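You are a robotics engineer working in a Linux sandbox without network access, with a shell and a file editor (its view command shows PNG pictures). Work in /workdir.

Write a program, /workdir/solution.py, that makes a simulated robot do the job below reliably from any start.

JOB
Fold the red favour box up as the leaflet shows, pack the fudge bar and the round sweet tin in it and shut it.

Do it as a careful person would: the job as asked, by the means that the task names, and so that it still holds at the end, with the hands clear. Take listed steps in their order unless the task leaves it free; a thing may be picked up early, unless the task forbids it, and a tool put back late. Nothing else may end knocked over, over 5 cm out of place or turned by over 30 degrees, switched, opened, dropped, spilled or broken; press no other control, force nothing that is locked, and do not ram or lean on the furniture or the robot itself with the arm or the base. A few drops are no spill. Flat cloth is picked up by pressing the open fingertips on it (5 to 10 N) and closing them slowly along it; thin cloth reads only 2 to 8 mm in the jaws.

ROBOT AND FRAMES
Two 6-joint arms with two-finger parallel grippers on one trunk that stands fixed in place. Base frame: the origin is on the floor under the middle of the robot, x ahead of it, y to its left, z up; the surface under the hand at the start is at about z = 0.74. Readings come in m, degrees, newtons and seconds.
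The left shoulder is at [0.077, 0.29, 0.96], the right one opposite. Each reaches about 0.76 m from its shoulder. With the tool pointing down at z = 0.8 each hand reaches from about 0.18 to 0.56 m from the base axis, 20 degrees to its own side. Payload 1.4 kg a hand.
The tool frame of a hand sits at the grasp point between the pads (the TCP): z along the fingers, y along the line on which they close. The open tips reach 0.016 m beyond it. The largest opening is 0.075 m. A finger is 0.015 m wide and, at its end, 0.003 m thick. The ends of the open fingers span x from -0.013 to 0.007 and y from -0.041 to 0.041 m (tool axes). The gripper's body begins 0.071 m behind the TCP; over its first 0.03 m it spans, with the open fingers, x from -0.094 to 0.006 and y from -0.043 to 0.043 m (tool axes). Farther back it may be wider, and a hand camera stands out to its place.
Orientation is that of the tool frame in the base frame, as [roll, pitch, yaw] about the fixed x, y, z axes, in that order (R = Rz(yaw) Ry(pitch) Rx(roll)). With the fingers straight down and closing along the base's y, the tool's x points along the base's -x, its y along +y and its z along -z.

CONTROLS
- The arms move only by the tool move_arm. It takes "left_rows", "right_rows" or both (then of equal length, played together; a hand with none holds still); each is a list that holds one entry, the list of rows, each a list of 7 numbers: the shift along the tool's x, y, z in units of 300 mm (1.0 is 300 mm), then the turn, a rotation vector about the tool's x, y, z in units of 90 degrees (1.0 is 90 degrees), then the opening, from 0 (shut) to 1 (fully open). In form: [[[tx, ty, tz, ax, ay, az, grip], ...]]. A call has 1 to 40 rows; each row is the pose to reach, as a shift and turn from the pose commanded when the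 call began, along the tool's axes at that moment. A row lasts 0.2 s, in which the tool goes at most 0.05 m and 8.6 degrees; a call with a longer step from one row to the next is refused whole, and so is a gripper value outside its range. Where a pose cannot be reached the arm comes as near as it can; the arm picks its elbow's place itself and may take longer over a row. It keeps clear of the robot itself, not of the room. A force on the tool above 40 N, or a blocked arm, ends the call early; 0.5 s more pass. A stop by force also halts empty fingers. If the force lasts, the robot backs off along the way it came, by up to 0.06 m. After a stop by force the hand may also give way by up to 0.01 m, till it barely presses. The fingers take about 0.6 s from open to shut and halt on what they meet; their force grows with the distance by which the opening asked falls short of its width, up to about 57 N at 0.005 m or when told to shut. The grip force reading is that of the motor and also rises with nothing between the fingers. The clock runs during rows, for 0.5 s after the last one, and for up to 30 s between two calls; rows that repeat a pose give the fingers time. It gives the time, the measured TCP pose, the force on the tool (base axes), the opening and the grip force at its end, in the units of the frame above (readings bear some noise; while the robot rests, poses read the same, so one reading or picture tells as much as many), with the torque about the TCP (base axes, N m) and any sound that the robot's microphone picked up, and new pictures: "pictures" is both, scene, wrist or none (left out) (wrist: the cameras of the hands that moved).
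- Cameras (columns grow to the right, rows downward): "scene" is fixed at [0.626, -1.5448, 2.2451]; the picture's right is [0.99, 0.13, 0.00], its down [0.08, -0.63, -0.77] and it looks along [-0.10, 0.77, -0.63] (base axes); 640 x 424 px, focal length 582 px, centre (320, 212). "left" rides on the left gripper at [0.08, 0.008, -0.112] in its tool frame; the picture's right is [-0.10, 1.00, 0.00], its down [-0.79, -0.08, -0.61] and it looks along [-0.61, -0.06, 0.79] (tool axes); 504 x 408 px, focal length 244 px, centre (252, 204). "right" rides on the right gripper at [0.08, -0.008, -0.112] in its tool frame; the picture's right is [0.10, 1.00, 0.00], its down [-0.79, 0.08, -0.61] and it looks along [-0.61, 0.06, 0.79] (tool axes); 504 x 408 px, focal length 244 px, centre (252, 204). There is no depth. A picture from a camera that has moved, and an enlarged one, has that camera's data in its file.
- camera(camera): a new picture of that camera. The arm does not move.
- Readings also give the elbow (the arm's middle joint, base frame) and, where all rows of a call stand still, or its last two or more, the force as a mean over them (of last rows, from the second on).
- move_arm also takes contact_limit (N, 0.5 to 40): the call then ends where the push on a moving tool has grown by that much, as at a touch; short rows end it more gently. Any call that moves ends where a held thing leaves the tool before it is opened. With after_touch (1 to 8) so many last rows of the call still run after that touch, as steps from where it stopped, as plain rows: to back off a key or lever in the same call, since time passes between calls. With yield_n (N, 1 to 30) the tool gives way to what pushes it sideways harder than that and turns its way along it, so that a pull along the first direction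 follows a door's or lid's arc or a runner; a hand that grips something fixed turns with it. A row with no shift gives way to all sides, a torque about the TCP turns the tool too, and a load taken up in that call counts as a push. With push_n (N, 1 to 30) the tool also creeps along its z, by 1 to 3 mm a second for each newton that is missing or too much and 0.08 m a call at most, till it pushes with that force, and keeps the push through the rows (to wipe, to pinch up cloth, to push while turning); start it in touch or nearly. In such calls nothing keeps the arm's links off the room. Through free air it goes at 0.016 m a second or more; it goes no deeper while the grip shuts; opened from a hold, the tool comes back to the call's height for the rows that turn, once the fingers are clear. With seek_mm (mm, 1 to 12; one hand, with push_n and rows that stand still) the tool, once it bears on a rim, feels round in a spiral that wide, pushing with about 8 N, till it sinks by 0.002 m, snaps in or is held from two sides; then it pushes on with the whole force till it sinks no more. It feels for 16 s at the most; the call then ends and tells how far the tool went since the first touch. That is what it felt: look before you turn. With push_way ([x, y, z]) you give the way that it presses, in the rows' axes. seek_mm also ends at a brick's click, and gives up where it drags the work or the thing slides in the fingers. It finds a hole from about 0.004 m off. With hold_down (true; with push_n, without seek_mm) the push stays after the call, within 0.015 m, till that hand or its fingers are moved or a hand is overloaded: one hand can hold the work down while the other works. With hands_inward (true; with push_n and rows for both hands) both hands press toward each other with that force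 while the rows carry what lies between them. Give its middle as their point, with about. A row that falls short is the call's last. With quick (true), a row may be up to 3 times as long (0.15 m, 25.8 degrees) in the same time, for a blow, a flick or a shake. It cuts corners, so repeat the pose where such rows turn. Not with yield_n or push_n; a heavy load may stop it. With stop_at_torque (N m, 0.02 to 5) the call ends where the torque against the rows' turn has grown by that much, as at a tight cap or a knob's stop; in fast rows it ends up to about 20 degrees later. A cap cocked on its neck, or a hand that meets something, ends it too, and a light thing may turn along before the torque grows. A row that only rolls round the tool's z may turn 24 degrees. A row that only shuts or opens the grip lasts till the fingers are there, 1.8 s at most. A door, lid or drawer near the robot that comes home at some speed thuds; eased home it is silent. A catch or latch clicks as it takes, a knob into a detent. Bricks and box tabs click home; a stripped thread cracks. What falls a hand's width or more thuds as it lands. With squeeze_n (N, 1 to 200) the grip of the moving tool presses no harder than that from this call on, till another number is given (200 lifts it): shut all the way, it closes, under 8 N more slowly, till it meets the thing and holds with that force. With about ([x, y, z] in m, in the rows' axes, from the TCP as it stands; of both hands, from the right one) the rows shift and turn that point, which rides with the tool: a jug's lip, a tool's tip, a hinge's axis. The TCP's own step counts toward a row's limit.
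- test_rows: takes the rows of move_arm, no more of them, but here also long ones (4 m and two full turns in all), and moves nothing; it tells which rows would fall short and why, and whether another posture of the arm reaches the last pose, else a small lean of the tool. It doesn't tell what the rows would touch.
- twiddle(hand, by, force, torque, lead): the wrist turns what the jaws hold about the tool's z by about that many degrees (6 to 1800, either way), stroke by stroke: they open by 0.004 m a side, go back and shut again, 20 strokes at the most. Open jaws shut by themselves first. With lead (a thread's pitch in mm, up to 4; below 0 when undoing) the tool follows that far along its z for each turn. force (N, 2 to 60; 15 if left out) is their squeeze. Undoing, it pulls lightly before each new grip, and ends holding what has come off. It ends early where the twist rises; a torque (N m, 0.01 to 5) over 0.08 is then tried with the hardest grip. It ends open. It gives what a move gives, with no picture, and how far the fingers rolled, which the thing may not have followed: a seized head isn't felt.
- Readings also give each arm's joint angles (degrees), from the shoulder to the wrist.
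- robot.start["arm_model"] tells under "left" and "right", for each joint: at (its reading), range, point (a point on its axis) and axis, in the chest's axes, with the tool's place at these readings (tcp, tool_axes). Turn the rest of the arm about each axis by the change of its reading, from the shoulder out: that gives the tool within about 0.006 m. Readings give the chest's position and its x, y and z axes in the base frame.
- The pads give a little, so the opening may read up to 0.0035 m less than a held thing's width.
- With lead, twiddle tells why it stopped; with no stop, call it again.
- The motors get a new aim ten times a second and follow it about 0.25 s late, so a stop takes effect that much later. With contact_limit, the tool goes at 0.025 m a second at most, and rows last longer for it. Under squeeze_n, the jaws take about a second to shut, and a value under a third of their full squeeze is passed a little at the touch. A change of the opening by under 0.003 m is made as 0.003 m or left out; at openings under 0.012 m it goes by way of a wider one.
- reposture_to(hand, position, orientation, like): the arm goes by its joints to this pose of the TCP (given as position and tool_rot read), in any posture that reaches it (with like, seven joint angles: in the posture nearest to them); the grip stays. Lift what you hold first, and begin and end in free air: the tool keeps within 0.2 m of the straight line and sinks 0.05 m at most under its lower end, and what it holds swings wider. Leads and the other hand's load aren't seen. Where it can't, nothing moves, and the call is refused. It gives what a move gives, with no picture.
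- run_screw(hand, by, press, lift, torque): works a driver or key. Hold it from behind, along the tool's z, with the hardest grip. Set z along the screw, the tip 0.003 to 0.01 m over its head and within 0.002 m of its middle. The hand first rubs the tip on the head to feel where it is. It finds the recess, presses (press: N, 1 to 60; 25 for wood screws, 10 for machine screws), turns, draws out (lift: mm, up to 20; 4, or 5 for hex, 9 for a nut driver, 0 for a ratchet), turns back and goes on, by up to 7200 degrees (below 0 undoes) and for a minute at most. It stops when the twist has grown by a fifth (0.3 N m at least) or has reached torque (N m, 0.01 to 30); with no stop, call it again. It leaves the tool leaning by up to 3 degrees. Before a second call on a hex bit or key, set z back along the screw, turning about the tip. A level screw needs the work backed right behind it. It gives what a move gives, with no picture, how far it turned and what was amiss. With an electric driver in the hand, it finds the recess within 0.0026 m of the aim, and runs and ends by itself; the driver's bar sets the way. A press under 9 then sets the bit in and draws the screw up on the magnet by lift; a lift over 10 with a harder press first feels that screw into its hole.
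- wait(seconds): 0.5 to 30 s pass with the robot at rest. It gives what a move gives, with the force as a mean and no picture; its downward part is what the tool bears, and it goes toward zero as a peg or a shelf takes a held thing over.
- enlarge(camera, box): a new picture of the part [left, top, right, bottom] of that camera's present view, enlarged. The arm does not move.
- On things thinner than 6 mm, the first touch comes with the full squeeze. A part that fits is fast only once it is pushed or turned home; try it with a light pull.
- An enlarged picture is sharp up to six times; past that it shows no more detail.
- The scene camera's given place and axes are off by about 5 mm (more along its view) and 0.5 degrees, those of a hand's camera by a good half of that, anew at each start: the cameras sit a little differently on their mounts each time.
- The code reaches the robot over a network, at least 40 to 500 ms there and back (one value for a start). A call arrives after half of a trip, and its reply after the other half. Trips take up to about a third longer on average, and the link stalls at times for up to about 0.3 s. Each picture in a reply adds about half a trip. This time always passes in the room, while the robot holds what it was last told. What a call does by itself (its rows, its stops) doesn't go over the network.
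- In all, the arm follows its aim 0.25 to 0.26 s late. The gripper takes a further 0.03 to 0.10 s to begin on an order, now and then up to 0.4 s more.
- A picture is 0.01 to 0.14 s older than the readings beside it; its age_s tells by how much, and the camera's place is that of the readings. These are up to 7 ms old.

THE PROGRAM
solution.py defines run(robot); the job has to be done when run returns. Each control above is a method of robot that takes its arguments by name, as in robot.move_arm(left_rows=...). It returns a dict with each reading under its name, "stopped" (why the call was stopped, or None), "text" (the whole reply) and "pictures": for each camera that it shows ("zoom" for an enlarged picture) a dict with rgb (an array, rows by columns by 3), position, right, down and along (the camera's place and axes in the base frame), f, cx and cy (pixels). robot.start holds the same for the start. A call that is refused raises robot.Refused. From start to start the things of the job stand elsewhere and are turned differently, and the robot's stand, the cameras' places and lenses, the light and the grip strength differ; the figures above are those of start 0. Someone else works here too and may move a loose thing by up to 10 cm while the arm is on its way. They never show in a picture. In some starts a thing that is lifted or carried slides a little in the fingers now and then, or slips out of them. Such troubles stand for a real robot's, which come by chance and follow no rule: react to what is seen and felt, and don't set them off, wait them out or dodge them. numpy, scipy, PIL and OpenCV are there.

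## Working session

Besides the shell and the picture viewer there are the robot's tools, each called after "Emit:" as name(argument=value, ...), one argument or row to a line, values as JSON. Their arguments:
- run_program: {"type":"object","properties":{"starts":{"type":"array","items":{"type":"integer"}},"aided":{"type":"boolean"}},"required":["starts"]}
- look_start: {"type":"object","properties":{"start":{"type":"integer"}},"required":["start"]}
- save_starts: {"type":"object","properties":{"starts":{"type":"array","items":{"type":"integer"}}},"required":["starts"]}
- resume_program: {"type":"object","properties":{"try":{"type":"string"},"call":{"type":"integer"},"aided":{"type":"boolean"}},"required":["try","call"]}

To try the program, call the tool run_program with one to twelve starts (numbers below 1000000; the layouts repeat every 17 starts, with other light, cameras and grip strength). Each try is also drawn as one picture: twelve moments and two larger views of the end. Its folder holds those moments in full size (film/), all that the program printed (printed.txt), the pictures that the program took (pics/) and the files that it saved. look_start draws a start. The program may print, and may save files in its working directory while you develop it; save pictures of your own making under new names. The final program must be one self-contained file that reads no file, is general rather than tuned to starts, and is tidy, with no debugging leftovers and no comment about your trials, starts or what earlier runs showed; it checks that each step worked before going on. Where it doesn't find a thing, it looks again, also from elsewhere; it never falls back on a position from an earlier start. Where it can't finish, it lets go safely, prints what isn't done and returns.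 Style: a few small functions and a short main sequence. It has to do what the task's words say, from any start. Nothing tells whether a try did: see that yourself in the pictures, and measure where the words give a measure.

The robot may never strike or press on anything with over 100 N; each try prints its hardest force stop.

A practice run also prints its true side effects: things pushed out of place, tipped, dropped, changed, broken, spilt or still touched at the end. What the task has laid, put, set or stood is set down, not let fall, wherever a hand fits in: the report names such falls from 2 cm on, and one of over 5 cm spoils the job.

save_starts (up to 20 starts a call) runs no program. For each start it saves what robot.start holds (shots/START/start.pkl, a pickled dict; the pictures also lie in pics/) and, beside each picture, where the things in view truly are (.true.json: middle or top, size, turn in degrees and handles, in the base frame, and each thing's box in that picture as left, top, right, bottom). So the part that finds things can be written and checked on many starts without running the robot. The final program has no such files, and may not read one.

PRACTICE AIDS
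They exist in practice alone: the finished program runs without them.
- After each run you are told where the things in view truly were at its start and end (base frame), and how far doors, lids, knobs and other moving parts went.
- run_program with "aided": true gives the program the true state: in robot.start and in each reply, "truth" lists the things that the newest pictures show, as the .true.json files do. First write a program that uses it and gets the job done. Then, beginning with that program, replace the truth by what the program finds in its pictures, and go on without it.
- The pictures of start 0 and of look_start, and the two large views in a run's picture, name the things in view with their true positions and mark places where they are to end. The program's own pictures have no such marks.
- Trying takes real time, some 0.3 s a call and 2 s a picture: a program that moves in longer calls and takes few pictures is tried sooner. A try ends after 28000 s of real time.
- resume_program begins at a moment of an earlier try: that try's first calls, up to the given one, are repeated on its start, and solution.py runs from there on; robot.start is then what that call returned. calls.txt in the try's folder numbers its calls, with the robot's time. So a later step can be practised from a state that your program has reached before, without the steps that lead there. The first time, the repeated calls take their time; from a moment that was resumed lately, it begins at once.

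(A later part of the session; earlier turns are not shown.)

```bash
cd /workdir/dev; for s in 12 9 1 3; do echo == $s; sed -n '/MARK ears/,$p' ../runs/063_start$s/log.txt | grep -v '^[+?]' | head -24 | cut -c1-150; done
```

```text
== 12
MARK ears 209 t=325 [374 201 -86] fw:83 bw:52 rfe:86 rbe:86 lfe:85 lbe:81
. 210 end_front l -57 -71 30 e -1 5 0 F 1 2 6 w2.2/50  
. 211 carry l -58 -84 30 e 1 7 1 F 2 2 2 w2.2/51 [359 199 -87] 
. 212 end_front l -56 -71 30 e 0 0 0 F 1 2 9 w2.2/51 [359 199 -88] 
. 216 end_front l -58 -75 29 e -1 -1 0 F 1 0 9 w2.2/50 [357 199 -88] fw:75 
. 221 lip_under l -68 -70 60 e -5 3 0 F 0 0 -2 w2.2/51 [360 207 -87 z28 t12] fw:66 low:5 
. 222 lip_under r 193 0 12 e 1 0 -2 F 2 -2 2 w0.0/39 [358 204 -87 z29 t12] 
. 223 lip_under l -56 -75 30 e 0 -2 0 F 0 -3 12 w2.2/51 [356 200 -87] fw:76 bw:54 row:15 rwt:8 riw:8 low:1 
. 224 aise_flap r 188 -1 56 e 2 -1 -2 F 0 1 2 w0.0/39 [358 201 -87] row:42 rwt:1 riw:1 
. 228 let_go l -79 -81 79 e 0 5 1 F 1 0 -1 w40.1/0  
. 237 hold r 55 -74 30 e 0 1 0 F -1 1 5 w2.2/51 [358 202 -87] 
. 238 end_front r 55 -59 29 e 0 6 -2 F 0 -1 8 w2.2/51 [366 203 -88] fw:88 
. 244 rop_walls l -111 -5 57 e -2 -3 -3 F -1 6 21 w74.5/0 [365 203 -87] bw:92 l:-1 rbe:88 lbe:87 
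. 245 let_go r 79 -67 78 e 0 0 -1 F -1 1 -1 w40.1/0  
! 252 look roll_flap 0.79  d 0 2 -1 row:36/41
. 253 roll_flap r 103 5 38 e -2 5 10 F 4 -5 12 w14.6/48  rfe:90 row:90 rwt:80 riw:86 
. 254 roll_flap r 103 2 89 e -2 2 1 F -1 1 0 w49.7/0  rfe:88 row:61 rwt:50 riw:50 
Trying again: the tabs of the right inner wall have not clicked home.
. 255 ear_hands l -68 -3 65 e 1 1 4 F 0 1 5 w75.1/0  row:48 rwt:42 riw:43 
. 257 ear_hands r 105 -2 88 e -1 -2 -1 F -2 1 0 w64.6/0  fw:79 bw:66 rfe:86 rbe:86 lbe:81 
! 261 look attempt 0.81  d 0 0 0 fw:79/79 bw:65/66 rfe:87/86 rbe:85/86 row:90/48 rwt:38/42 riw:68/43 lfe:85/85 lbe:81/81
! 265 look hold 0.82  d 0 0 0 row:90/48 riw:68/43
! 269 look hold 0.80  d -1 1 -1 row:82/55 rwt:35/50 riw:65/50
. 270 hold r 38 -62 51 e -17 11 20 F 6 -7 25 w2.0/52 [381 202 -88] fw:76 rbe:88 
== 9
MARK ears 193 t=343 [378 200 -88] fw:83 bw:53 rfe:84 rbe:86 lfe:86 lbe:81
. 194 end_front l -56 -70 30 e 0 4 0 F 0 1 9 w2.2/54  
. 195 carry l -53 -80 31 e 1 3 1 F 1 2 1 w2.2/54 [365 196 -89] 
. 196 end_front l -57 -72 30 e -1 -1 0 F 1 1 4 w2.2/54 [364 195 -90] 
! 199 look carry 0.85  d -1 0 0 rfe:97/84
. 200 end_front l -56 -74 29 e -1 -3 -1 F 0 2 8 w2.2/54 [363 195 -90] fw:76 
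! 204 look raise_flap 0.93  d 0 1 0 rfe:92/84
. 205 lip_under l -67 -69 62 e -6 2 0 F 0 0 -1 w2.2/54 [366 203 -89 z29 t12] fw:67 bw:55 low:5 
. 206 lip_under r 194 -1 12 e 2 -1 -2 F 3 -1 1 w0.0/42 [364 202 -89 z30 t12] 
. 207 lip_under l -54 -73 30 e 1 -1 0 F -1 -1 5 w2.2/54 [364 195 -89 z2 t1] fw:77 row:16 rwt:9 riw:8 low:1 
. 208 aise_flap r 188 -1 56 e 1 -1 -2 F -1 0 1 w0.0/42 [366 199 -89] row:42 rwt:1 riw:1 
! 211 look raise_flap 0.86  d 0 0 0 rfe:92/84 row:41/42 rwt:3/1 riw:2/1
. 212 let_go l -77 -80 81 e 0 4 2 F 0 0 -1 w40.3/0  
. 221 hold r 54 -74 31 e -1 0 1 F 1 -1 2 w2.2/54 [365 199 -89] 
. 222 end_front r 53 -61 30 e 0 5 -2 F 0 -1 9 w2.2/54 [373 200 -89] fw:89 
. 228 rop_walls l -111 -5 56 e -2 -2 -4 F 2 2 18 w74.7/0 [372 200 -89] bw:92 l:-1 rbe:88 lbe:84 
. 229 let_go r 77 -68 80 e -1 0 -1 F -3 2 0 w40.3/0  
. 237 roll_flap r 105 4 35 e 0 4 7 F -1 -1 9 w8.9/29  rfe:90 row:90 rwt:68 riw:112 lfe:84 
. 238 roke_down r 105 4 35 e 0 4 7 F 0 -1 8 w8.9/29 [372 201 -89] 
. 239 roke_down r 110 -1 23 e 5 -1 0 F 3 -5 33 w8.9/29  
. 240 roke_down r 103 1 30 e -2 1 2 F 1 -1 3 w14.1/1 [372 200 -89] rwt:65 riw:108 
!NOTE 241 stopped in row 2 (right hand): the held thing left the tool
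. 242 roke_down r 104 1 29 e -1 1 1 F 1 -2 4 w9.2/5  riw:114 
. 243 roke_down r 107 -11 8 e 2 -11 -15 F -1 2 10 w9.6/8 [370 199 -90] rwt:72 riw:108 lbe:80 
== 1
MARK ears 222 t=373 [363 200 -85] fw:83 bw:47 rfe:86 rbe:86 lfe:86 lbe:85
. 223 end_front l -56 -76 28 e -1 2 1 F -1 -1 16 w2.0/55 [362 199 -86] fw:76 
. 228 lip_under l -67 -76 59 e -4 2 0 F 1 0 -2 w2.0/55 [359 206 -85 z28 t11] fw:68 low:5 
. 229 lip_under r 193 3 13 e 1 3 -1 F 0 -1 1 w0.0/42 [358 204 -86 z29 t12] 
. 230 lip_under l -54 -80 28 e 2 -2 1 F -5 -8 26 w2.0/55 [357 197 -86] fw:77 row:17 rwt:9 riw:8 low:1 
. 231 aise_flap r 186 0 56 e 0 0 -2 F -1 -1 2 w0.0/42 [358 197 -85] row:43 rwt:1 riw:1 
. 235 let_go l -78 -82 78 e 2 4 1 F 1 1 -1 w40.2/0  
! 239 look hold 0.79  d 1 0 0 fw:76/77 rwt:6/1 riw:6/1
. 244 hold r 54 -74 31 e -1 0 0 F 2 0 1 w2.3/55  bw:49 
. 245 end_front r 54 -62 30 e -1 4 -2 F 1 -1 10 w2.3/55 [364 200 -86] fw:89 
! 249 look prop_walls 0.70**  d 0 0 0 rwt:7/1
. 251 rop_walls l -108 -5 58 e -1 -2 -2 F 1 3 22 w74.5/0  bw:92 l:-1 rbe:88 lbe:91 
. 252 let_go r 77 -69 77 e 0 0 -2 F -3 2 0 w40.2/0  
! 259 look roll_flap 0.71**  d -1 2 0 rwt:10/1
. 260 roll_flap r 103 3 40 e -2 3 12 F 2 -3 15 w16.4/46 [363 200 -86] rfe:90 row:90 rwt:91 riw:71 
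. 261 roll_flap r 103 1 89 e -2 1 1 F 0 1 -1 w50.3/0  rfe:87 row:50 rwt:50 riw:35 
Trying again: the tabs of the right inner wall have not clicked home.
. 262 ear_hands l -64 -5 67 e 2 -1 4 F -1 2 7 w74.9/0  
. 264 ear_hands r 103 -2 90 e -1 -1 1 F -1 0 -1 w65.1/0  fw:78 bw:64 rbe:86 lbe:86 
! 268 look attempt 0.79  d 1 0 1 fw:77/78 bw:64/64 rfe:89/86 rbe:86/86 row:46/48 rwt:21/49 riw:67/35 lfe:82/84 lbe:84/86
! 272 look hold 0.79  d 1 -1 1 rwt:20/49 riw:68/35
! 276 look hold 0.82  d 1 -1 0 rwt:21/49 riw:70/35
. 277 hold r 54 -72 29 e -1 1 -2 F 0 0 0 w2.3/50 [365 201 -86] 
. 278 end_front r 55 -62 27 e 0 4 -3 F 0 -1 10 w2.3/51 [370 202 -86] fw:90 row:48 
== 3
MARK ears 223 t=333 [355 12 -81] fw:82 bw:48 rfe:86 rbe:86 lfe:87 lbe:81
. 224 end_front l -58 -72 32 e -1 6 0 F 0 1 7 w2.0/57  
. 225 carry l -56 -77 32 e 1 2 0 F -1 -2 2 w2.0/57 [342 1 -88] bw:51 
. 226 end_front l -56 -72 32 e -1 -1 0 F 0 0 10 w2.0/57 [341 0 -89] 
. 230 end_front l -59 -75 31 e -1 -1 -1 F 2 0 10 w2.0/57  fw:75 
. 235 lip_under l -69 -76 60 e -5 -2 -3 F 1 1 -1 w2.0/57 [340 9 -88 z28 t11] fw:68 low:5 
. 236 lip_under r 193 -3 13 e 1 -3 -1 F 0 0 2 w0.0/42 [339 7 -88 z28 t11] 
. 237 lip_under l -56 -75 32 e 1 -1 1 F -3 -2 4 w2.0/57 [342 -1 -88 z2 t1] fw:75 row:15 rwt:8 riw:7 low:1 
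. 238 aise_flap r 186 3 57 e 0 3 -1 F -1 -1 1 w0.0/42 [344 3 -88] row:42 rwt:1 riw:1 
. 242 let_go l -74 -87 81 e 5 1 1 F 2 0 0 w40.3/0  
. 251 hold r 55 -74 31 e 0 1 1 F 2 -1 1 w2.3/57 [345 3 -88] 
. 252 end_front r 54 -59 31 e 0 7 -1 F -1 0 6 w2.3/57 [355 3 -89] fw:89 
. 258 rop_walls l -113 -6 56 e -4 -3 -4 F 4 -2 20 w74.9/0 [354 3 -88] bw:92 l:-1 rbe:88 lbe:77 
. 259 let_go r 76 -68 83 e -1 2 1 F 0 0 -2 w40.3/0 [354 3 -88 z2 t1] fw:91 
! 262 look prop_walls 0.75  d 0 1 0 fw:91/91 bw:90/90 rfe:93/88 row:38/42
! 266 look roll_flap 0.79  d 0 1 0 row:35/42 rwt:8/1 riw:7/1
. 267 roll_flap r 103 1 36 e -2 1 8 F 5 -6 25 w14.2/56 [354 3 -88] rfe:90 rbe:90 row:90 rwt:78 riw:90 lbe:75 
. 268 roll_flap r 103 3 90 e -2 3 2 F 0 1 -2 w50.2/0 [354 3 -88 z2 t1] bw:90 rbe:87 row:49 rwt:41 riw:46 
Trying again: the tabs of the right inner wall have not clicked home.
. 269 ear_hands l -72 -1 65 e 0 1 5 F 1 3 1 w74.9/0 [354 3 -88] rfe:88 lfe:79 lbe:72 
. 271 ear_hands r 105 1 91 e 0 1 1 F 0 0 -1 w65.0/0  fw:78 bw:66 rfe:86 
! 275 look attempt 0.75  d -1 0 0 fw:78/78 bw:65/66 rfe:93/86 rbe:92/86 row:46/48 rwt:38/41 riw:1/45 lfe:79/79 lbe:73/72
! 279 look hold 0.75  d -1 0 0 rfe:93/86 rbe:92/86 riw:1/45
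! 283 look hold 0.78  d -1 0 0 rfe:93/86 rbe:92/86 riw:2/45
```

```bash
cd /workdir/dev; sed -n '/MARK sur/,$p' ../runs/063_start5/log.txt | grep -v '^[?]' | head -34 | cut -c1-130; echo; for s in 12 9; do grep -m9 'het_front' ../runs/063_start$s/log.txt | cut -c1-110; done
```

```text
MARK sur 45 t=66 [261 248 -32]
+ 50 look drag 0.92  d 0 1 0
. 51 drag l -65 233 61 e -1 2 -1 F 1 0 -2 w0.0/43 [364 180 -57] 
+ 54 look drag 0.94**  d 0 -2 0
+ 58 look drag 0.95  d 0 -1 -1
. 59 drag l 147 -6 63 e 2 2 1 F 1 0 -2 w0.0/42 [292 219 -70] 
+ 62 look drag 0.96  d 0 -1 0
+ 66 look drag 0.95  d 0 -1 0
. 67 drag l -64 234 60 e 1 2 -1 F 0 0 -2 w0.0/42 [354 198 -80] 
+ 70 look drag 0.97  d 0 -1 0
+ 74 look drag 0.98  d 0 -1 0
. 75 drag l 146 -5 61 e 2 2 0 F -1 1 -2 w0.0/42 [328 229 -85] 
+ 78 look drag 0.97  d 0 -2 -1
+ 82 look drag 0.96  d 0 0 -1
. 83 drag l -153 11 61 e -1 3 0 F 0 -1 -1 w0.0/43 [343 237 -89] 
+ 86 look drag 0.94  d 1 0 0
+ 90 look ratchet_front 0.95  d 1 -1 0
. 91 het_front l 59 -74 6 e -1 -6 -1 F 0 -1 1 w75.0/0  
. 93 het_front l 55 -72 -1 e -5 -4 -2 F 0 3 12 w75.0/0  
. 94 het_front l 55 -74 -1 e -5 -6 -2 F 0 -2 10 w67.0/4 [342 236 -89] 
. 95 het_front l 58 -56 -7 e -2 4 -8 F -1 -3 8 w48.7/0 [347 236 -88] 
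. 96 het_front l 58 -73 50 e -2 -5 -1 F 0 2 -1 w74.8/0 [349 235 -88] 
+ 99 look ratchet_front 0.96*  d 0 0 0 fw:-0/0
+ 103 look ratchet_front 0.95  d 0 0 0
. 104 het_front l 56 -72 6 e -4 -4 -2 F 1 1 1 w74.8/0  
. 106 het_front l 55 -71 -1 e -5 -3 -2 F 0 0 8 w74.8/0  
. 107 het_front l 56 -74 0 e -4 -6 -2 F 2 1 7 w65.7/4  
. 108 het_front l 57 -56 -6 e -3 4 -7 F -2 -4 7 w48.3/0 [350 235 -88] 
. 109 het_front l 58 -72 52 e -2 -4 0 F 0 1 -1 w75.0/0  
+ 112 look ratchet_front 0.95*  d 0 0 0 fw:0/0
+ 116 look ratchet_front 0.95  d 0 -1 0
. 117 het_front l 56 -72 6 e -4 -4 -1 F 0 0 1 w75.0/0  
. 119 het_front l 58 -72 -1 e -2 -4 -2 F 0 0 12 w75.0/0  
. 120 het_front l 57 -74 -1 e -3 -6 -2 F 0 -3 12 w63.4/10  

+ 66 look ratchet_front 0.95  d 0 0 0
. 67 het_front l 57 -70 7 e -3 -2 -1 F -1 0 2 w75.1/0  
. 69 het_front l 59 -71 -1 e -1 -3 -2 F -2 -3 14 w74.9/0  
. 70 het_front l 59 -72 -1 e -1 -4 -2 F -1 -2 14 w67.7/8 [399 233 -74] 
. 71 het_front l 58 -60 -6 e -2 0 -7 F -1 -6 8 w48.8/0 [400 234 -74] 
. 72 het_front l 58 -73 50 e -2 -5 -1 F 1 2 -1 w74.7/0 [402 234 -73] 
+ 75 look ratchet_front 0.91  d 0 0 -1 fw:1/0
+ 79 look ratchet_front 0.95  d 0 0 -1
. 80 het_front l 56 -71 7 e -4 -3 0 F 0 0 1 w74.7/0  
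+ 50 look ratchet_front 0.94  d 0 0 0
. 51 het_front l 58 -71 7 e -2 -3 -1 F -1 -1 1 w75.1/0  
. 53 het_front l 58 -72 -1 e -2 -4 -3 F 0 -1 13 w75.1/0  
. 54 het_front l 57 -73 -1 e -3 -5 -3 F -1 -2 12 w67.3/6 [395 229 -80] 
. 55 het_front l 58 -59 -6 e -2 2 -8 F 0 -5 6 w48.5/0 [396 230 -80] fw:3 
. 56 het_front l 58 -72 50 e -2 -4 -1 F 1 2 -1 w74.7/0 [398 229 -80] 
+ 59 look ratchet_front 0.94  d -1 1 0 fw:4/3
+ 63 look ratchet_front 0.94  d 0 1 0
. 64 het_front l 56 -71 6 e -4 -3 -1 F -1 0 1 w74.7/0  
```

```bash
cd /workdir/runs; for d in 05[5-9]* 06*; do [ -f $d/log.txt ] && grep -q het_front $d/log.txt && echo "$d: $(awk '/^\. .*het_front/{n++; if(n%5==3) printf "[%s F%s %s", $11,$16,$17; if(n%5==4) printf " %s]",$17} /look ratchet_front.*fw:/{match($0,/fw:[^ ]*/); s=substr($0,RSTART,RLENGTH); sub(/.*\//,"",s); printf "=%s ", s}' $d/log.txt | sed 's/\[[-0-9]* /[/g' | cut -c1-220)"; done
```

```text
056_start0: [Fw67.1  [339]=0 [Fw65.7 [fw:49]=20 [Fw61.7 [fw:70]=33 
056_start12: [Fw67.0  [402]=0 [Fw67.1 [[401]=0 [Fw67.0  fw:4]=4 [Fw65.3  fw:53]=22 
057_start0: [Fw67.8  [345]=6 [Fw66.7 [[345]=23 
057_start12: [Fw69.7 [fw:50]=20 [Fw62.5 [fw:72]=33 
057_start5: [Fw70.6 [[339]=3 [Fw70.6 [[340]=21 
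058_start0: [Fw67.6  [343]=4 [Fw65.9  fw:52]=21 
058_start12: [Fw67.9  fw:50]=20 
058_start14: [Fw67.3 [[358]=21 [Fw65.0 [[359]=34 
059_start14: [Fw66.3 [[358]=20 [Fw65.0 [fw:71]=33 
059_start3: [Fw68.6 [[338]=11 [Fw67.7 [fw:60]=27 [Fw58.1 [[337]=37 
059_start8: [Fw70.2 [[354]=3 [Fw61.6 [fw:52]=21 [Fw57.6  fw:73]=34 
061_start14: [Fw67.6/9 [[358]=20 [Fw63.3/6  fw:71]=32 
061_start3: [Fw70.6/8 [[347]=13 [Fw67.3/10 [[348]=27 [Fw56.4/4 [fw:82]=40 
062_start1: [Fw69.8/4 [[366]=10 [Fw66.7/10 [[366]=25 [Fw60.1/5 [fw:79]=38 
062_start4: [Fw70.6/9 [[346]=9 [Fw65.5/9 [[346]=25 [Fw61.6/9 [fw:77]=35 
062_start6: [Fw68.2/6 [[387]=6 [Fw64.0/6 [fw:55]=23 [Fw61.4/5 [fw:76]=36 
062_start9: [Fw67.7/7 []=0 [Fw66.6/6 [fw:3]=3 [Fw65.1/9 [fw:52]=21 [Fw60.7/7 [fw:72]=34 
063_start1: [Fw68.6/6 [[365]=12 [Fw66.7/8 [fw:61]=26 [Fw59.7/5 [[364]=40 
063_start10: [Fw68.8/7  [345]=5 [Fw67.4/7 [fw:54]=23 [Fw60.8/7  fw:74]=34 
063_start12: [Fw67.7/8 [[400]=0 [Fw67.5/9 [[401]=20 [Fw60.8/6 [fw:71]=32 
063_start14: [Fw65.9/14 [fw:50]=20 [Fw64.4/8 [[357]=33 
063_start2: [Fw70.3/7 [[361]=3 [Fw69.3/8 [[361]=20 [Fw64.4/6 [fw:72]=34 
063_start3: [Fw70.9/9 [[346]=12 [Fw67.7/6 [[346]=26 [Fw61.4/5 [[346]=38 
063_start5: [Fw67.0/4 [[347]=0 [Fw65.7/4  [350]=0 [Fw63.4/10  [354]=0 [Fw66.8/5 [[356]=1 [Fw61.1/4 [[361]=0 [Fw64.5/8 [[357]=0 [Fw66.4/5  [360]=0 [Fw64.0/6 [[362]=0 [Fw64.3/7  [366]=0 [Fw64.5/7 [[371]=0 [Fw67.2/7 [[333]=3 [Fw65.5/5 
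063_start9: [Fw67.3/6 [[396]=3 [Fw67.3/6 [[398]=22 [Fw60.7/6 [fw:73]=35 
```

```bash
cd /workdir/dev; cat py; cat base.py | head -20; cat > /tmp/b.py <<'E'
from base import *
import glob,pickle
np.set_printoptions(precision=2,suppress=True,linewidth=200)
for d in sorted(glob.glob('/workdir/runs/063*')):
  for k,h in enumerate(('left','right')):
    R=[];seen=set()
    for f in sorted(glob.glob(d+'/look*.pkl')):
        s=pickle.load(open(f,'rb'));a=s['arms'][k];r=s['readings']
        if a['has_box'] or norm(a['preload'])>1e-6 or tuple(a['aim']) in seen: continue
        seen.add(tuple(a['aim']))
        T=pose(r[h+'_position'],Rotation.from_euler('xyz',r[h+'_tool_rot'],degrees=True).as_rotvec(degrees=True))
        R.append(np.r_[a['aim']+a['slack']-joints_for(h,T),a['slack']/SLACK])
    R=np.array(R);R=R[abs(R[:,:6]).max(1)<3]
    c=np.array([np.polyfit(R[:,6+j],R[:,j],1) for j in range(6)]);sd=[np.std(R[:,j]-np.polyval(c[j],R[:,6+j])) for j in range(6)]
    print(d[-7:],h[0],len(R),'bias',c[:,1],'fric',c[:,0],'sd',np.array(sd))
E
./py /tmp/b.py
```

```text
#!/bin/bash
cd /workdir/dev; PYTHONPATH=/workdir/dev:$PYTHONPATH exec python3 "$@"
import os;os.environ['OPENBLAS_NUM_THREADS']='1'
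import glob,util,pickle,sys
for _f in sorted(glob.glob('/workdir/dev/src/*.py')): exec(compile(open(_f).read(),_f,'exec'))
np.set_printoptions(precision=1,suppress=True,linewidth=200)
LAY=[(*b['centre'][:2],b['yaw']) for s in range(17) for b in [util.truth(s)['red favour box']]]
def boxpose(x,y,yaw): return pose((x,y,TABLE+CARD/2),yaw*Z)
def margin(hand,T,w=0):
    q=joints_for(hand,T);b=hull(link_poses(hand,q),w)
    return min((q-LOWEST).min(),(HIGHEST-q).min()),(norm(b-b.clip(*BEAM),axis=1)-BALL_RADIUS).min()
_start1 l 36 bias [ 0.   -0.01 -0.11  0.11 -0.04  0.02] fric [0.03 0.18 0.05 0.37 0.63 0.62] sd [0.2  0.29 0.29 0.43 0.4  0.31]
_start1 r 33 bias [ 0.01 -0.02  0.06  0.   -0.06  0.08] fric [ 0.02  0.19 -0.03  0.53  0.61  0.59] sd [0.16 0.33 0.59 0.57 0.25 0.27]
start10 l 36 bias [ 0.01 -0.03 -0.19  0.12 -0.05 -0.05] fric [-0.04  0.21  0.12  0.59  0.7   0.46] sd [0.22 0.25 0.25 0.49 0.34 0.33]
start10 r 36 bias [ 0.   -0.1  -0.31  0.07  0.06 -0.03] fric [0.06 0.25 0.28 0.39 0.55 0.53] sd [0.2  0.63 0.54 0.58 0.4  0.32]
start12 l 39 bias [-0.04  0.07 -0.07 -0.09  0.07 -0.01] fric [0.03 0.16 0.1  0.57 0.55 0.59] sd [0.11 0.17 0.17 0.4  0.29 0.31]
start12 r 36 bias [-0.   -0.02 -0.05  0.07  0.03  0.01] fric [0.03 0.21 0.09 0.64 0.6  0.52] sd [0.09 0.19 0.25 0.45 0.33 0.22]
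start14 l 36 bias [-0.01  0.1  -0.05 -0.07  0.06  0.05] fric [0.07 0.18 0.13 0.55 0.6  0.61] sd [0.16 0.23 0.24 0.38 0.26 0.26]
start14 r 42 bias [-0.01 -0.01 -0.06  0.01  0.02  0.09] fric [0.02 0.24 0.12 0.56 0.53 0.61] sd [0.18 0.19 0.33 0.42 0.25 0.31]
_start2 l 33 bias [ 0.03 -0.05 -0.06  0.17 -0.05  0.04] fric [0.05 0.24 0.1  0.48 0.62 0.56] sd [0.23 0.3  0.32 0.38 0.41 0.29]
_start2 r 28 bias [ 0.15  0.16 -0.21  0.24  0.29 -0.06] fric [0.08 0.19 0.15 0.87 0.78 0.4 ] sd [0.43 0.31 0.47 0.5  0.9  0.3 ]
_start3 l 38 bias [-0.09 -0.11  0.09  0.07 -0.11 -0.06] fric [-0.    0.23  0.12  0.6   0.72  0.59] sd [0.28 0.34 0.52 0.46 0.51 0.3 ]
_start3 r 34 bias [-0.12  0.19  0.02 -0.07 -0.22 -0.25] fric [ 0.08  0.06 -0.    0.61  0.59  0.57] sd [0.34 0.57 0.41 0.49 0.42 0.49]
_start5 l 60 bias [-0.07  0.06  0.07 -0.26 -0.07 -0.1 ] fric [0.06 0.27 0.11 0.66 0.61 0.57] sd [0.14 0.28 0.31 0.52 0.33 0.27]
_start5 r 18 bias [-0.08 -0.02 -0.08  0.18 -0.05 -0.16] fric [0.   0.22 0.07 0.48 0.38 0.26] sd [0.3  0.3  0.31 0.81 0.21 0.54]
_start9 l 35 bias [ 0.02  0.    0.02 -0.15  0.04 -0.01] fric [0.02 0.2  0.13 0.62 0.61 0.64] sd [0.09 0.17 0.19 0.38 0.21 0.23]
_start9 r 39 bias [-0.   -0.01 -0.05 -0.02  0.06 -0.02] fric [0.03 0.27 0.07 0.62 0.67 0.57] sd [0.09 0.17 0.26 0.41 0.22 0.25]
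```

```bash
cd /workdir/dev; cat > mv.py <<'E'
"""mv.py RUN: when did other things move"""
from base import *
for d in sorted(glob.glob(f'/workdir/runs/{sys.argv[1]}*')):
    old={};o=[]
    for f in sorted(glob.glob(d+'/look*.pkl')):
        s=pickle.load(open(f,'rb'))
        for n,x in s['T'].items():
            if 'centre' in x and n not in CREASES and n!='red favour box':
                c=np.array(x['centre'])
                if n in old and norm(c-old[n])>.003: o.append(f"{x['n']}/{s['caller']} {n[:8]} {np.round((c-old[n])*1000)}")
                if n not in old or norm(c-old[n])>.003: old[n]=c
    print(d[-7:],*o)
E
./py mv.py 063
```

```text
_start1
start10 55/drag fudge ba [ 1. -3.  0.] 55/drag sweets p [ 1. -3.  0.] 105/carry round sw [ 3. -2.  0.] 158/fold_back_wall leaflet [1. 3. 0.]
start12 45/drag shredded [-46.  79.   0.]
start14
_start2
_start3
_start5 54/drag fudge ba [  3. -51.   0.] 54/drag round sw [  8. -50.   0.] 54/drag leaflet [11. 10.  0.] 54/drag sweets p [  6. -53.   0.]
_start9
```

```bash
cd /workdir/dev; cat kin.py; ./py -c "
from ed import *
show('d','gap')"
```

```text
"""kinematic dry run: ./py kin.py STARTS stages [seed]; reports tight clearances and big joint turns"""
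from base import *
import time,copy
ROOMS=pickle.load(open('/workdir/dev/rooms.pkl','rb'))
def abbr(n): return ''.join(w[0] for w in n.split())
def I(v): return ' '.join(str(int(round(x))) for x in v)
def caller(skip=('approach','begin','<genexpr>','watch','_plan','_move','_travel','slip_under','grip_lightly')):
    f=sys._getframe(2)
    while f.f_code.co_name in skip: f=f.f_back
    c=f.f_locals.get('crease');return f.f_code.co_name+('_'+abbr(c) if isinstance(c,str) else '')
class Mock:
    def __init__(s,n): s.start=util.start(n%17)
LOG={};WID=[.0023];FAST=[1];TRACE=[]
def note(key,v,txt):
    if key not in LOG or v<LOG[key][0]: LOG[key]=(v,txt)
def put(arm,q,w):
    T=link_poses(arm.hand,q)[-1];r=arm.rig.readings;arm.aim=q
    r[arm.hand+'_position']=T[:3,3];r[arm.hand+'_tool_rot']=Rotation.from_matrix(T[:3,:3]).as_euler('xyz',degrees=True);r[arm.hand+'_gripper_width']=max(w,SIZES[arm.load][1] if arm.load else WID[0])
def card_gap(arm,q,w,P):
    b=hull(arm.links(q),w);return np.array([distance_to_panel(n,T,b) for n,T in P.items()])-BALL_RADIUS
def att(rig,T): return f"{I(-10*T[:3,2]@rig.box[:3,:3])}|{I(10*T[:3,0]@rig.box[:3,:3])}"
def _move(arm,*steps,**k):
    who=caller()+'.'+arm.hand[0];rig=arm.rig;WID[0]=.0085 if 'roll_fl' in who else .0023;rig.clicks=2
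    for s in steps:
        A,P0,w0,q0=arm.goal,getattr(arm,'P',None),arm.jaws,arm.aim;worst=(1,'')
        for u in (.2,.4,.6,.8,1):
            q=arm.solve(blend(A,s.pose,u));w=max(CARD,w0+u*(s.jaws-w0))
            note((who,'lim'),min((q-LOWEST).min(),(HIGHEST-q).min())/1000,'')
            h=arm.gaps(arm.links(q),w,None)[1,0]+(BALL_RADIUS<.0035);note((who,'hard'),h.min()-.002,f'L{BALL_LINK[h.argmin()]}')
            if s.panels and P0:
                P={n:blend(P0[n].reshape(-1,4,4)[0]@pose(c),T.reshape(-1,4,4)[0]@pose(c),u)@pose(-c) for n,T in s.panels.items() for c in [PANELS[n].outline.mean(0)]}
                g=card_gap(arm,q,w,P)+(BALL_RADIUS<.006);i,j=np.unravel_index(g.argmin(),g.shape);t=f'{abbr(list(P)[i])}/L{BALL_LINK[j]}({I(BALL_CENTRE[j]*1000)})';note((who,'card'),g.min(),t);worst=min(worst,(g.min(),t))
                g=card_gap(arm.other,arm.other.joints,arm.other.width,P)+(BALL_RADIUS<.0095);i,j=np.unravel_index(g.argmin(),g.shape);note((who,'oth'),g.min()-.003,f'{abbr(list(P)[i])}/L{BALL_LINK[j]}')
        note((who,'turn'),(50-abs(q-q0).max())/1000,'');put(arm,q,s.jaws);arm.jaws=s.jaws;arm.P=s.panels
        TRACE.append((who,f"[{worst[0]*1000:.0f} {worst[1] if worst[0]<.01 else ''}] {att(rig,s.pose)} q {I(q)}"))
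_t=Arm.travel
def _travel(arm,s):
    if not FAST[0]: _t(arm,s)
    put(arm,arm.solve(s.pose),s.jaws);arm.jaws=s.jaws;arm.P=s.panels
_p=Arm.plan
def _plan(arm,*steps,**k):
    S=_p(arm,*steps,**k);c=np.array([arm.strain(s)[1][:,0] for s in S]);i,j=np.unravel_index(c.argmax(),c.shape);note((caller()+'.'+arm.hand[0],'cost'),(80-c.max())/1000,f"{i}{'jch'[j]}");return S
TYP={'front wall':77,'back wall':66}
def _look(rig,*a):
    for c in rig.bent:
        if rig.angle(c)>60 and c in TYP and not(c=='front wall' and any(a.has_box for a in rig.arms)) and rig.angle(c)<80: rig.tracker.state[slot(c)]=TYP[c]
        if 'ear' in c and rig.angle(c)>80: rig.tracker.state[slot(c)]=84
        if 'wing' in c and rig.angle(c)>80: rig.tracker.state[slot(c)]=85
    for c,v in rig.known.items(): rig.tracker.state[slot(c)]=v
    rig.bent.clear();return []
Arm.move=_move;Arm.travel=_travel;Arm.plan=_plan;Arm.trim=Arm.synchronise=lambda a:0;Arm.follow=lambda a,*r,**k:0;Rig.look=_look;Rig.call=lambda *a,**k:{};Rig.sight=lambda *a:0
import base
_d=draw_nearer
def _draw(arm,name):
    _d(arm,name);T=arm.rig.room.things[name];a=unit((FOOT['right']-T[:3,3])*(1,1,0));w=(turn_of(T)[2]-bearing(a[1],a[0])+90)%180-90;arm.rig.room.things[name]=pose(.04*a)@T@spin(Z,-.6*w);note((name[:5],f'drawn{len(LOG)}'),-1,'')
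base.draw_nearer=_draw
def rig_at(n,seed=0,place=None,**ang):
    rig=Rig(Mock(n));rig.expect_box(on_table(*(place if place is not None else LAY[n%17])));LOG.clear();TRACE.clear();g=np.random.default_rng(n+1000*seed)
    for h in FOOT: rig.tracker.state[ERRORS[h].start+np.arange(9,12)]=g.normal(0,2.2,3)*(seed>0)
    if place is None:
        rig.room.__dict__.update(copy.deepcopy(ROOMS[n%17]));tr=util.truth(n%17)
        for nm,tn in zip(GOODS,('fudge bar','round sweet tin')): x=tr[tn];rig.room.things[nm]=pose(np.add(x['centre'],SIZES[nm]*Z/2),x['yaw']*Z)
    for c in CREASES:
        if abbr(c) in ang:
            rig.expect({c:ang[abbr(c)]})
            if ang[abbr(c)]==90:rig.known[c]=90
    rig.bent.clear()
    for a in rig.arms: put(a,joints_for(a.hand,hand_at((.3,rig.box[1,3]-.04-.3*a.side,.98),-Z,X)),JAWS)
    return rig
def report():
    off=dict(lim=0,hard=2,card=0,oth=3);o=[]
    for (who,k),(v,t) in LOG.items():
        if v<(-.005 if who[:5]=='twist' and 'tf/' in t else -.01 if k=='turn' else 0): o.append(f"{who} {k} {v*1000+off[k] if k in off else dict(turn=50,cost=80).get(k,-1000)-v*1000:.0f} {t}".strip())
    LOG.clear();return '; '.join(o)
def stages(rig):
    L,R=rig.arms
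    return dict(front=(fold_front_wall,rig),back=(fold_back_wall,rig),ears=(fold_all_ears,rig),sr=(fold_side,R),sl=(fold_side,L),wl=(fold_wing,L),wr=(fold_wing,R),tuck=(fold_tuck,rig),toD=(carry,R,SHUT_ZONE),p1=(pack,R),p2=(pack,R),shut=(shut_lid,rig))
def job(a):
    n,show,seed=a;rig=rig_at(n,seed);o='';t0=time.time();S=stages(rig)
    for name,st in S.items():
        try: st[0](*st[1:]);e=''
        except Failed as x: e=f' FAILED {x}'
        r=report()
        if name in show or show==['all'] or e: o+=f"{n} {name} ({I(rig.tracker.state[SLIDE]*(100,100,1))}) {r}{e}\n"*bool(r or e)
        if e or name==show[-1]: break
    return o
if __name__=='__main__':
    import multiprocessing as mp
    t0=time.time();FAST[0]='slow' not in sys.argv
    with mp.Pool(2) as P: print(''.join(P.map(job,[(int(n),sys.argv[2].split(','),int((sys.argv[3:]+[0])[0])) for n in (range(17) if sys.argv[1]=='all' else sys.argv[1].split(','))],1)),f'{time.time()-t0:.0f}s')
    def gap(self, points, leeway=0):
        """How far these points are from the robot's trunk and, with this leeway, from what is on the table."""
        return np.min([self.to_tall[cell_of(points - self.lean[cell_of(points)] * (points[..., 2:] - TABLE))] + leeway,
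                       *(self.gap_to(name, points) + leeway for name in self.things),
                       *(norm(points - points.clip(*block), axis=-1) for block in TRUNK)], 0)
```

```bash
cd /workdir/dev
cat > /tmp/e.py <<'E'
from ed import *
sub('c',"JOINT_MARGIN = np.array([20, 20, 20, 20, 35, 15])","JOINT_MARGIN = np.array([20, 20, 32, 20, 35, 15])")
sub('c',"return through(stops, 0.04)","return through(stops, 0.022)")
sub('c','''        way = [(joints, self.jaws) for joints in leave[::-2][::-1]]
        way += [(joints, step.jaws) for joints in [*self.route(leave[-1], arrive[-1], step.jaws), *arrive[::-2], end]]
        self.jaws, self.preload = step.jaws, np.zeros(6)
        self.follow([(joints, self.preload, width) for joints, width in way])''','''        narrow = min(self.jaws, step.jaws)
        legs = ((leave[::-2][::-1], self.jaws), ([leave[-1], *self.route(leave[-1], arrive[-1], narrow)], narrow),
                ([*arrive[::-2], end], step.jaws))
        self.jaws, self.preload = step.jaws, np.zeros(6)
        self.follow([(joints, self.preload, width) for way, width in legs for joints in way])''')
fn('f','''
def drag(arm, zone):
    """Slide the flat blank into this zone under the fingertips. It lags behind them, and turns like a trailer."""
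    rig, place, inertia = arm.rig, free_place(arm.rig, *zone), 0.033
    spots = mm(*[(x, y, 1.4) for x, y in ((0, 55), *product((-70, 70), (-30, 100, 225)), (-150, 0), (150, 0))] * 3)
    shares = np.repeat((1, 0.6, 0.3), len(spots) // 3)[:, None]
    for _ in range(10):
        if box_is_at(rig, place, 1.6):
            return
        starts, goals = apply(rig.box, spots), apply(on_table(*place), spots)
        levers, strokes = starts - starts[0], shares * (goals - starts)
        turns = np.degrees(np.cross(levers, strokes)[:, 2] / (inertia + norm(levers, axis=1)**2))
        boxes = pose(starts + strokes) @ spin(Z, turns) @ pose(-starts) @ rig.box
        costs = crowding(rig, np.c_[boxes[:, :2, 3], turn_of(rig.box)[2] + turns]) + 1e3 * (abs(starts[:, 0] - 0.4) - 0.13).clip(0)
        best = (costs + norm(apply(boxes, spots) - goals, axis=2).mean(1) / 0.003).argmin()
        stroke, ahead = 1.15 * strokes[best], unit(strokes[best])
        hands = tips_at(starts[best], ATTITUDES[(ATTITUDES[:, 2, 2] < -cos(25)) & (ATTITUDES[:, :3, :3] @ WRIST @ ahead > 0)])
        _, *steps = approach(arm, Step(pose(0.03 * Z) @ hands),
                             *(Step(pose(shift) @ hands, 0, 7 * ahead - 15 * Z, holding=True) for shift in (0 * Z, stroke + 0.007 * ahead)))
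        rig.expect_box(boxes[best])
        arm.move(Step(steps[0].pose), *steps, Step(steps[1].pose), Step(pose(0.06 * Z) @ steps[1].pose), pace=0.012)
        rig.look()
    if not box_is_at(rig, place, 3):
        raise Failed("the box does not follow the hand")
''')
sub('g',"PINCH_ZONE = (0.315,","PINCH_ZONE = (0.33,")
sub('g',"SIDE_ZONE = (0.345","BACK_ZONE = (0.345, -0.06, -100), (0.365, 0.16, -90), (-300, 270, 110), (-130, 270, 90), (260, 0, 110)\nSIDE_ZONE = (0.345")
fn('g','''
def ratchet_front(arm):
    """One finger pins the floor by the front crease; the other drags the wall's rim up as the hand rolls."""
    def pinch(width, jaws, down=0, above=0, roll=-2.5):
        pad = np.array([0.004, width / 2, TIP])
        hand = pose(mm(-60, -7, 1.4 + above), roll * X) @ hand_at((0, 0, 0), (-sin(15), 0, -cos(15)), X, pad)
        return Step(arm.rig.hinge("front wall") @ hand, jaws, -down * Z, pad - 0.0075 * Y * (roll < 0))

    approach(arm, pinch(JAWS, JAWS, above=50))
    arm.move(pinch(JAWS, JAWS, above=6), pace=0.012)
    arm.trim()
    arm.move(pinch(JAWS, JAWS), pinch(JAWS, JAWS, 18))
    arm.grip_lightly(pinch(0.068, 0.049, 18), 7)
    arm.move(*[pinch(0.068, 0.049, 24)] * 3, squeeze_n=16)
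    arm.move(*(pinch(arm.width, 0.049, 24, roll=roll) for roll in (-1, 1, 6, 25, 47)))
    arm.move(pinch(JAWS, JAWS, 8, roll=47), pinch(JAWS, JAWS, roll=47), pinch(JAWS, JAWS, above=50), squeeze_n=200)
    arm.rig.expect({"front wall": max(15, arm.rig.angle("front wall") + 7)})
    arm.rig.look()
''')
sub('g',"*[scoop(77, depth, 0)] * 2","*[scoop(77, depth, 0)] * 4")
sub('g',"for _ in range(5):\n            if rig.angle(\"front wall\") < 26","for _ in range(7):\n            if rig.angle(\"front wall\") < 26")
sub('g',"    carry(arm, SIDE_ZONE)\n    overfold_front(arm)","    carry(arm, BACK_ZONE)\n    overfold_front(arm)")
sub('g','''    arm.move(*(Step(swung(angle)["front wall"] @ grasp) for angle in (18, 0)))
''','''    with suppress(Failed):
        arm.move(*(Step(swung(angle)["front wall"] @ grasp) for angle in (18, 0)), pace=0.01)
''')
sub('g','''        carry(rig.left, SIDE_ZONE)
        lift_floor(rig.left)
    carry(rig.left, SIDE_ZONE)
    pin(rig.right, product((80, 96), (-25, -5)), rig.panels({"back wall": range(90, 140, 15), "lid": 9}))''','''        carry(rig.left, BACK_ZONE)
        lift_floor(rig.left)
    carry(rig.left, BACK_ZONE)
    pin(rig.right, product((78, 90), (-3, 12)), rig.panels({"back wall": (90, 105, 120), "lid": 9}))''')
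sub('g','rig.angle("back wall"), 67','rig.angle("back wall"), 61')
sub('g','start + 12, 130, 8)),\n                     fork(114, 6), fork(98, 2), fork(80, 0)','start + 12, 120, 8)),\n                     fork(105, 6), fork(90, 2), fork(74, 0)')
sub('g','require(rig, "back wall", 52)','require(rig, "back wall", 48)')
sub('g','((84, 30, 66, 0.034, 3), (100, 28, 90, 0.01, 0))','((82, 27, 62, 0.035, 3), (84, 10, 72, 0.026, 3), (84, 10, 72, 0.026, 0), (100, 12, 90, 0.01, 0))')
sub('g','''    if 0.006 < arm.width < 0.0105:
        stroke_down(arm, nip)
    arm.move(Step(arm.tool, arm.jaws), Step(arm.tool, 0.05), Step(pose(0.06 * Z) @ nip, 0.05))
''','''    if arm.width > 0.0105:
        arm.move(Step(nip, 0.026), *steps[-3:], Step(nip), Step(nip))
    with suppress(Failed):
        stroke_down(arm)
    arm.move(Step(arm.tool), Step(arm.tool, 0.05), Step(pose(0.08 * Z) @ nip, 0.05), squeeze_n=200)
''')
fn('g','''
def stroke_down(arm):
    """Bear down on the nipped double wall and ease the grip till it slips, which draws the tabs into their slots."""
    down = Step(arm.tool, 0, -28 * Z)
    for squeeze in (24, 18, 13, 9, 6, 3):
        if arm.rig.clicks < 2:
            arm.move(down, down, down, squeeze_n=squeeze)
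''')
E
./py /tmp/e.py; cat > /tmp/k.py <<'E'
from kin import *
import kin
_e=Rig.expect_box
for n in range(17):
    rig=rig_at(n);o=[]
    def eb(r,T):
        if sys._getframe(1).f_code.co_name=='drag':
            T=blend(r.box,T,.9);_e(r,T);card=np.concatenate([apply(P,RIMS[k][0][::3]) for k,P in r.panels().items()]);o.append(f"{r.room.gap(card,.017).min()*1000-17:.0f}")
        else: _e(r,T)
    Rig.expect_box=eb
    try: drag(rig.left,PINCH_ZONE)
    except Failed as e: o.append(str(e))
    print(n,I(rig.tracker.state[SLIDE]*(100,100,1)),':',*o,report(),end=' | ')
E
./py /tmp/k.py; ./py kin.py all front,back,ears 1
```

```text
0 33 12 -68 : 16 drag.l lim -6 | 1 35 24 -31 : 16  | 2 35 24 -28 : 28  | 3 33 3 -72 : 32  | 4 34 14 -35 : 32  | 5 36 22 -45 : -11 5  | 6 39 19 -58 :  | 7 33 19 -78 : 18  | 8 35 21 -24 : -5  | 9 40 23 -80 :  | 10 33 10 -60 : 14 11  | 11 37 20 -89 :  | 12 40 22 -76 : 76  | 13 35 26 -62 :  | 14 36 19 -72 :  | 15 35 25 -38 :  | 16 39 21 -58 : 49  | 0 front (36 16 -90) drag.l lim -6; scoop_front.l hard -10 L6; bend_front.l lim -1
0 back (36 16 -90) fold_back_wall.l cost 500 0h; fold_back_wall.l hard -5 L6
1 back (35 16 -89) hold.l cost 2458 0h; hold.l hard -16 L6; bend_front.l hard -11 L6; lift_floor.l hard -3 L6; carry.l hard -3 L6; fold_back_wall.l oth -5 rfe/L6
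2 back (35 16 -91) hold.l cost 250 0h; hold.l hard -1 L6; fold_back_wall.l oth -3 rfe/L6
3 front (36 6 -89) bend_front.l lim -20; bend_front.l turn 66
4 front (34 14 -99) bend_front.l lim -0
4 back (34 14 -99) fold_back_wall.l oth 1 rlw/L3
4 ears (35 14 -93) sweep_rfe.r cost 116 1h
5 front (35 18 -97) scoop_front.l hard -13 L6
5 ears (35 20 -97) hold.r cost 278 0h; hold.r hard -3 L6; sweep_rfe.r cost 86 2h; sweep_rfe.r turn 75
6 back (36 16 -89) fold_back_wall.l oth -5 rfe/L6
7 front (33 17 -80) scoop_front.l hard -7 L6
7 back (34 11 -92) hold.l cost 612 0h; hold.l hard -5 L6; fold_back_wall.l oth -2 rlw/L6
8 front (33 19 -89) carry.l hard -0 L6
8 back (34 16 -94) fold_back_wall.l oth 1 rbe/L6
8 ears (34 16 -94) sweep_rfe.r cost 326 1h; sweep_rfe.r hard -2 L6
9 back (36 16 -92) fold_back_wall.l oth 3 rfe/L6
10 front (35 16 -88) drag.l turn 64; scoop_front.l hard -6 L6; bend_front.l lim -0
10 back (35 16 -88) fold_back_wall.l cost 727 0c; fold_back_wall.l card -10 llw/L6(-4 10 -60); fold_back_wall.l oth 1 rlw/L6
11 front (36 16 -91) bend_front.l lim -1
11 back (36 16 -91) fold_back_wall.l oth -4 rfe/L6
12 front (36 16 -92) bend_front.l lim -2
12 back (36 16 -92) fold_back_wall.l oth -2 rfe/L6
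13 back (35 17 -90) fold_back_wall.l oth -4 rfe/L6
13 ears (35 17 -90) sweep_rfe.r cost 97 1h
14 front (35 16 -91) bend_front.l lim -1
14 back (35 16 -91) fold_back_wall.l oth -3 rfe/L6
15 back (35 16 -91) fold_back_wall.l oth -4 rfe/L6
15 ears (35 16 -91) sweep_rfe.r cost 90 1h
16 front (36 16 -90) bend_front.l lim -4
 195s
```

```bash
cd /workdir/dev; cat > /tmp/e.py <<'E'
from ed import *
sub('g',"PINCH_ZONE = (0.33,","PINCH_ZONE = (0.345,")
sub('kin.py',"f'L{BALL_LINK[h.argmin()]}')","f'L{BALL_LINK[h.argmin()]}'+(what(arm,hull(arm.links(q),w)[h.argmin()]) if h.min()<.002 else ''))")
sub('kin.py',"def att(",'''def what(arm,p):
    r=arm.rig.room;p=p[None];o=arm.other
    d=dict(arm=(cdist(p,hull(o.links(o.joints),o.width))-BALL_RADIUS-BALL_BERTH).min()-.009,table=p[0,2]-TABLE,tall=r.to_tall[cell_of(p-r.lean[cell_of(p)]*(p[...,2:]-TABLE))][0],trunk=min(norm(p-p.clip(*b)) for b in TRUNK)-.015,**{n:r.gap_to(n,p)[0] for n in r.things})
    return ':'+min(d,key=d.get)+'@'+I(p[0]*100)
def att(''')
E
./py /tmp/e.py;  ./py kin.py 0,1,3,5,7,8,10 front,back,ears 1
```

```text
0 front (36 16 -90) bend_front.l lim -1
0 back (36 16 -90) fold_back_wall.l cost 500 0h; fold_back_wall.l hard -5 L6:tall@62 39 87
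1 back (35 16 -89) hold.l cost 2458 0h; hold.l hard -16 L6:trunk@18 36 87; bend_front.l hard -11 L6:trunk@19 36 86; lift_floor.l hard -3 L6:trunk@20 36 86; carry.l hard -3 L6:trunk@20 36 86; fold_back_wall.l oth -5 rfe/L6
3 front (36 6 -89) bend_front.l lim -20; bend_front.l turn 66
5 front (35 19 -100) scoop_front.l hard -1 L6:trunk@20 20 86; bend_front.l lim -0; carry.l hard 1 L6:trunk@18 20 88
5 back (34 15 -102) bend_front.l lim -1; pin.r cost 148 1h; pin.r hard 2 L6:trunk@20 6 85; lift_floor.l lim -1; fold_back_wall.l oth 1 rbe/L6; fold_back_wall.r hard 2 L6:trunk@20 6 85
5 ears (34 20 -96) hold.r cost 238 0h; hold.r hard -1 L6:trunk@19 8 87; sweep_rfe.r cost 88 2h; sweep_rfe.r turn 76
7 back (34 13 -90) hold.l cost 1387 0h; hold.l hard -8 L6:trunk@18 25 87; bend_front.l hard -1 L6:trunk@20 34 86; fold_back_wall.l oth -0 rlw/L6
8 front (32 19 -87) carry.l hard -3 L6:trunk@19 30 89
8 back (34 16 -96) hold.l cost 646 0h; hold.l hard -5 L6:trunk@19 28 87; pin.r cost 647 1c; fold_back_wall.l oth -4 rlw/L6
8 ears (34 16 -96) sweep_rfe.r cost 326 1h; sweep_rfe.r hard -2 L6:table@21 -14 76
10 front (35 17 -89) drag.l turn 61; scoop_front.l hard -13 L6:trunk@19 10 86; bend_front.l lim -1
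10 back (35 17 -89) fold_back_wall.l cost 776 0c; fold_back_wall.l card -11 llw/L6(-20 10 -60); fold_back_wall.l oth -5 rfe/L6; fold_back_wall.l turn 68
 92s
```

```bash
cd /workdir/dev; ./py -c "
from base import *
for n,x in util.truth(10).items():
    if 'size' in x: print(n,np.round(x['centre'],2).tolist(),x['size'],x.get('yaw'))
print(TRUNK*100 if hasattr(TRUNK,'shape') else TRUNK)"; ./py pl.py 0,10,5,8
```

```text
red favour box [0.26, 0.15, 0.74] [0.216, 0.133, 0.003] -37.0
fudge bar [0.59, -0.05, 0.76] [0.09, 0.044, 0.019] -151.0Traceback (most recent call last):
  File "<string>", line 4, in <module>
    if 'size' in x: print(n,np.round(x['centre'],2).tolist(),x['size'],x.get('yaw'))
                                     ~^^^^^^^^^^
KeyError: 'centre'
```

View /workdir/pics/z.png

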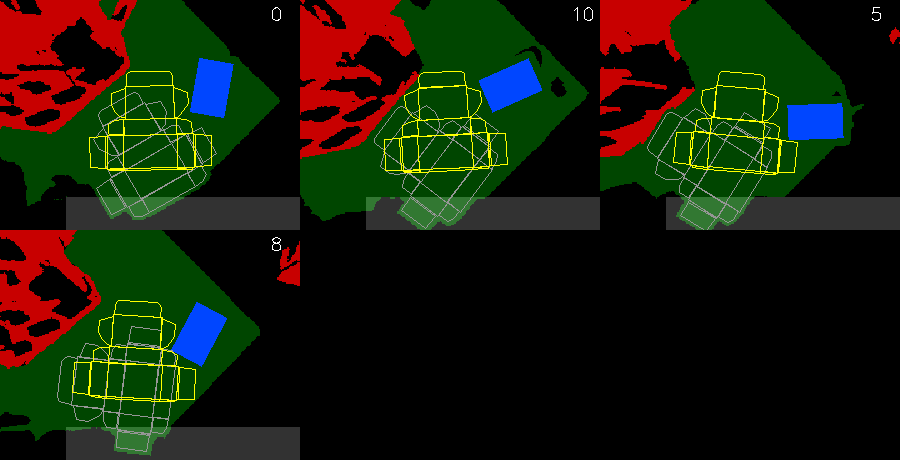

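```bash
cd /workdir/dev; cp src/g_folding.py /tmp/g_bak.py; cat > /tmp/e.py <<'E'
from ed import *
sub('g',"(0.345, -0.06, -100), (0.365, 0.16, -90), (-300, 270, 110), (-130, 270, 90), (260, 0, 110)","(0.35, -0.06, -93), (0.365, 0.18, -87), (-200, -125, 115)")
fn('g','''
def fold_back_wall(rig):
    """The open right jaws take the tuck flap between them and, with the floor pinned, turn the back wall over."""
    def fork(angle, give=9, off=0, x=62):
        panels = rig.panels({"back wall": angle, "lid": give})
        place, ahead = apply(panels["tuck flap"], mm(x, 290, -2 - off)), panels["tuck flap"][:3, 2]
        return one_finger(place, ahead, JAWS, give / 5 * ahead, panels, 35)._replace(touching=not off)

    if rig.angle("back wall") < 15:
        carry(rig.left, BACK_ZONE)
        lift_floor(rig.left)
    carry(rig.left, BACK_ZONE)
    let_go(rig.left)
    pin(rig.left, product((-78, -90), (-3, 12)), rig.panels({"back wall": (90, 105, 120), "lid": 9}))
    start, rest = rig.angle("back wall"), 61
    steps = approach(rig.right, fork(start, 0, 27, 120), fork(start, 0, 27), *map(fork, np.linspace(start + 12, 120, 8)),
                     fork(105, 6), fork(90, 2), fork(74, 0), fork(rest, 0, 35), fork(rest, 0, 35, 125))
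    rig.expect({"back wall": rest})
    rig.right.move(*steps[:-5])
    rig.call("wait", seconds=2)
    rig.right.move(*steps[-5:])
    rig.left.move(Step(rig.left.tool))
    rig.look()
    require(rig, "back wall", 48)
''')
E
./py /tmp/e.py;  ./py kin.py all back 1
```

```text
0 back (35 14 -88) fold_back_wall.r oth 2 lfe/L6
1 back (35 18 -87) lift_floor.r lim -6
4 back (36 15 -86) fold_back_wall.r oth 3 lfe/L6
8 front (35 20 -26)  FAILED the box does not follow the hand
9 back (36 18 -87) fold_back_wall.r oth 3 lfe/L6
11 back (36 18 -88) fold_back_wall.r oth 3 lfe/L6
13 back (36 18 -88) fold_back_wall.r oth 2 lfe/L6
15 back (36 18 -87) fold_back_wall.r oth 3 lfe/L6
16 back (36 18 -86) fold_back_wall.r oth 3 lfe/L6
 78s
```

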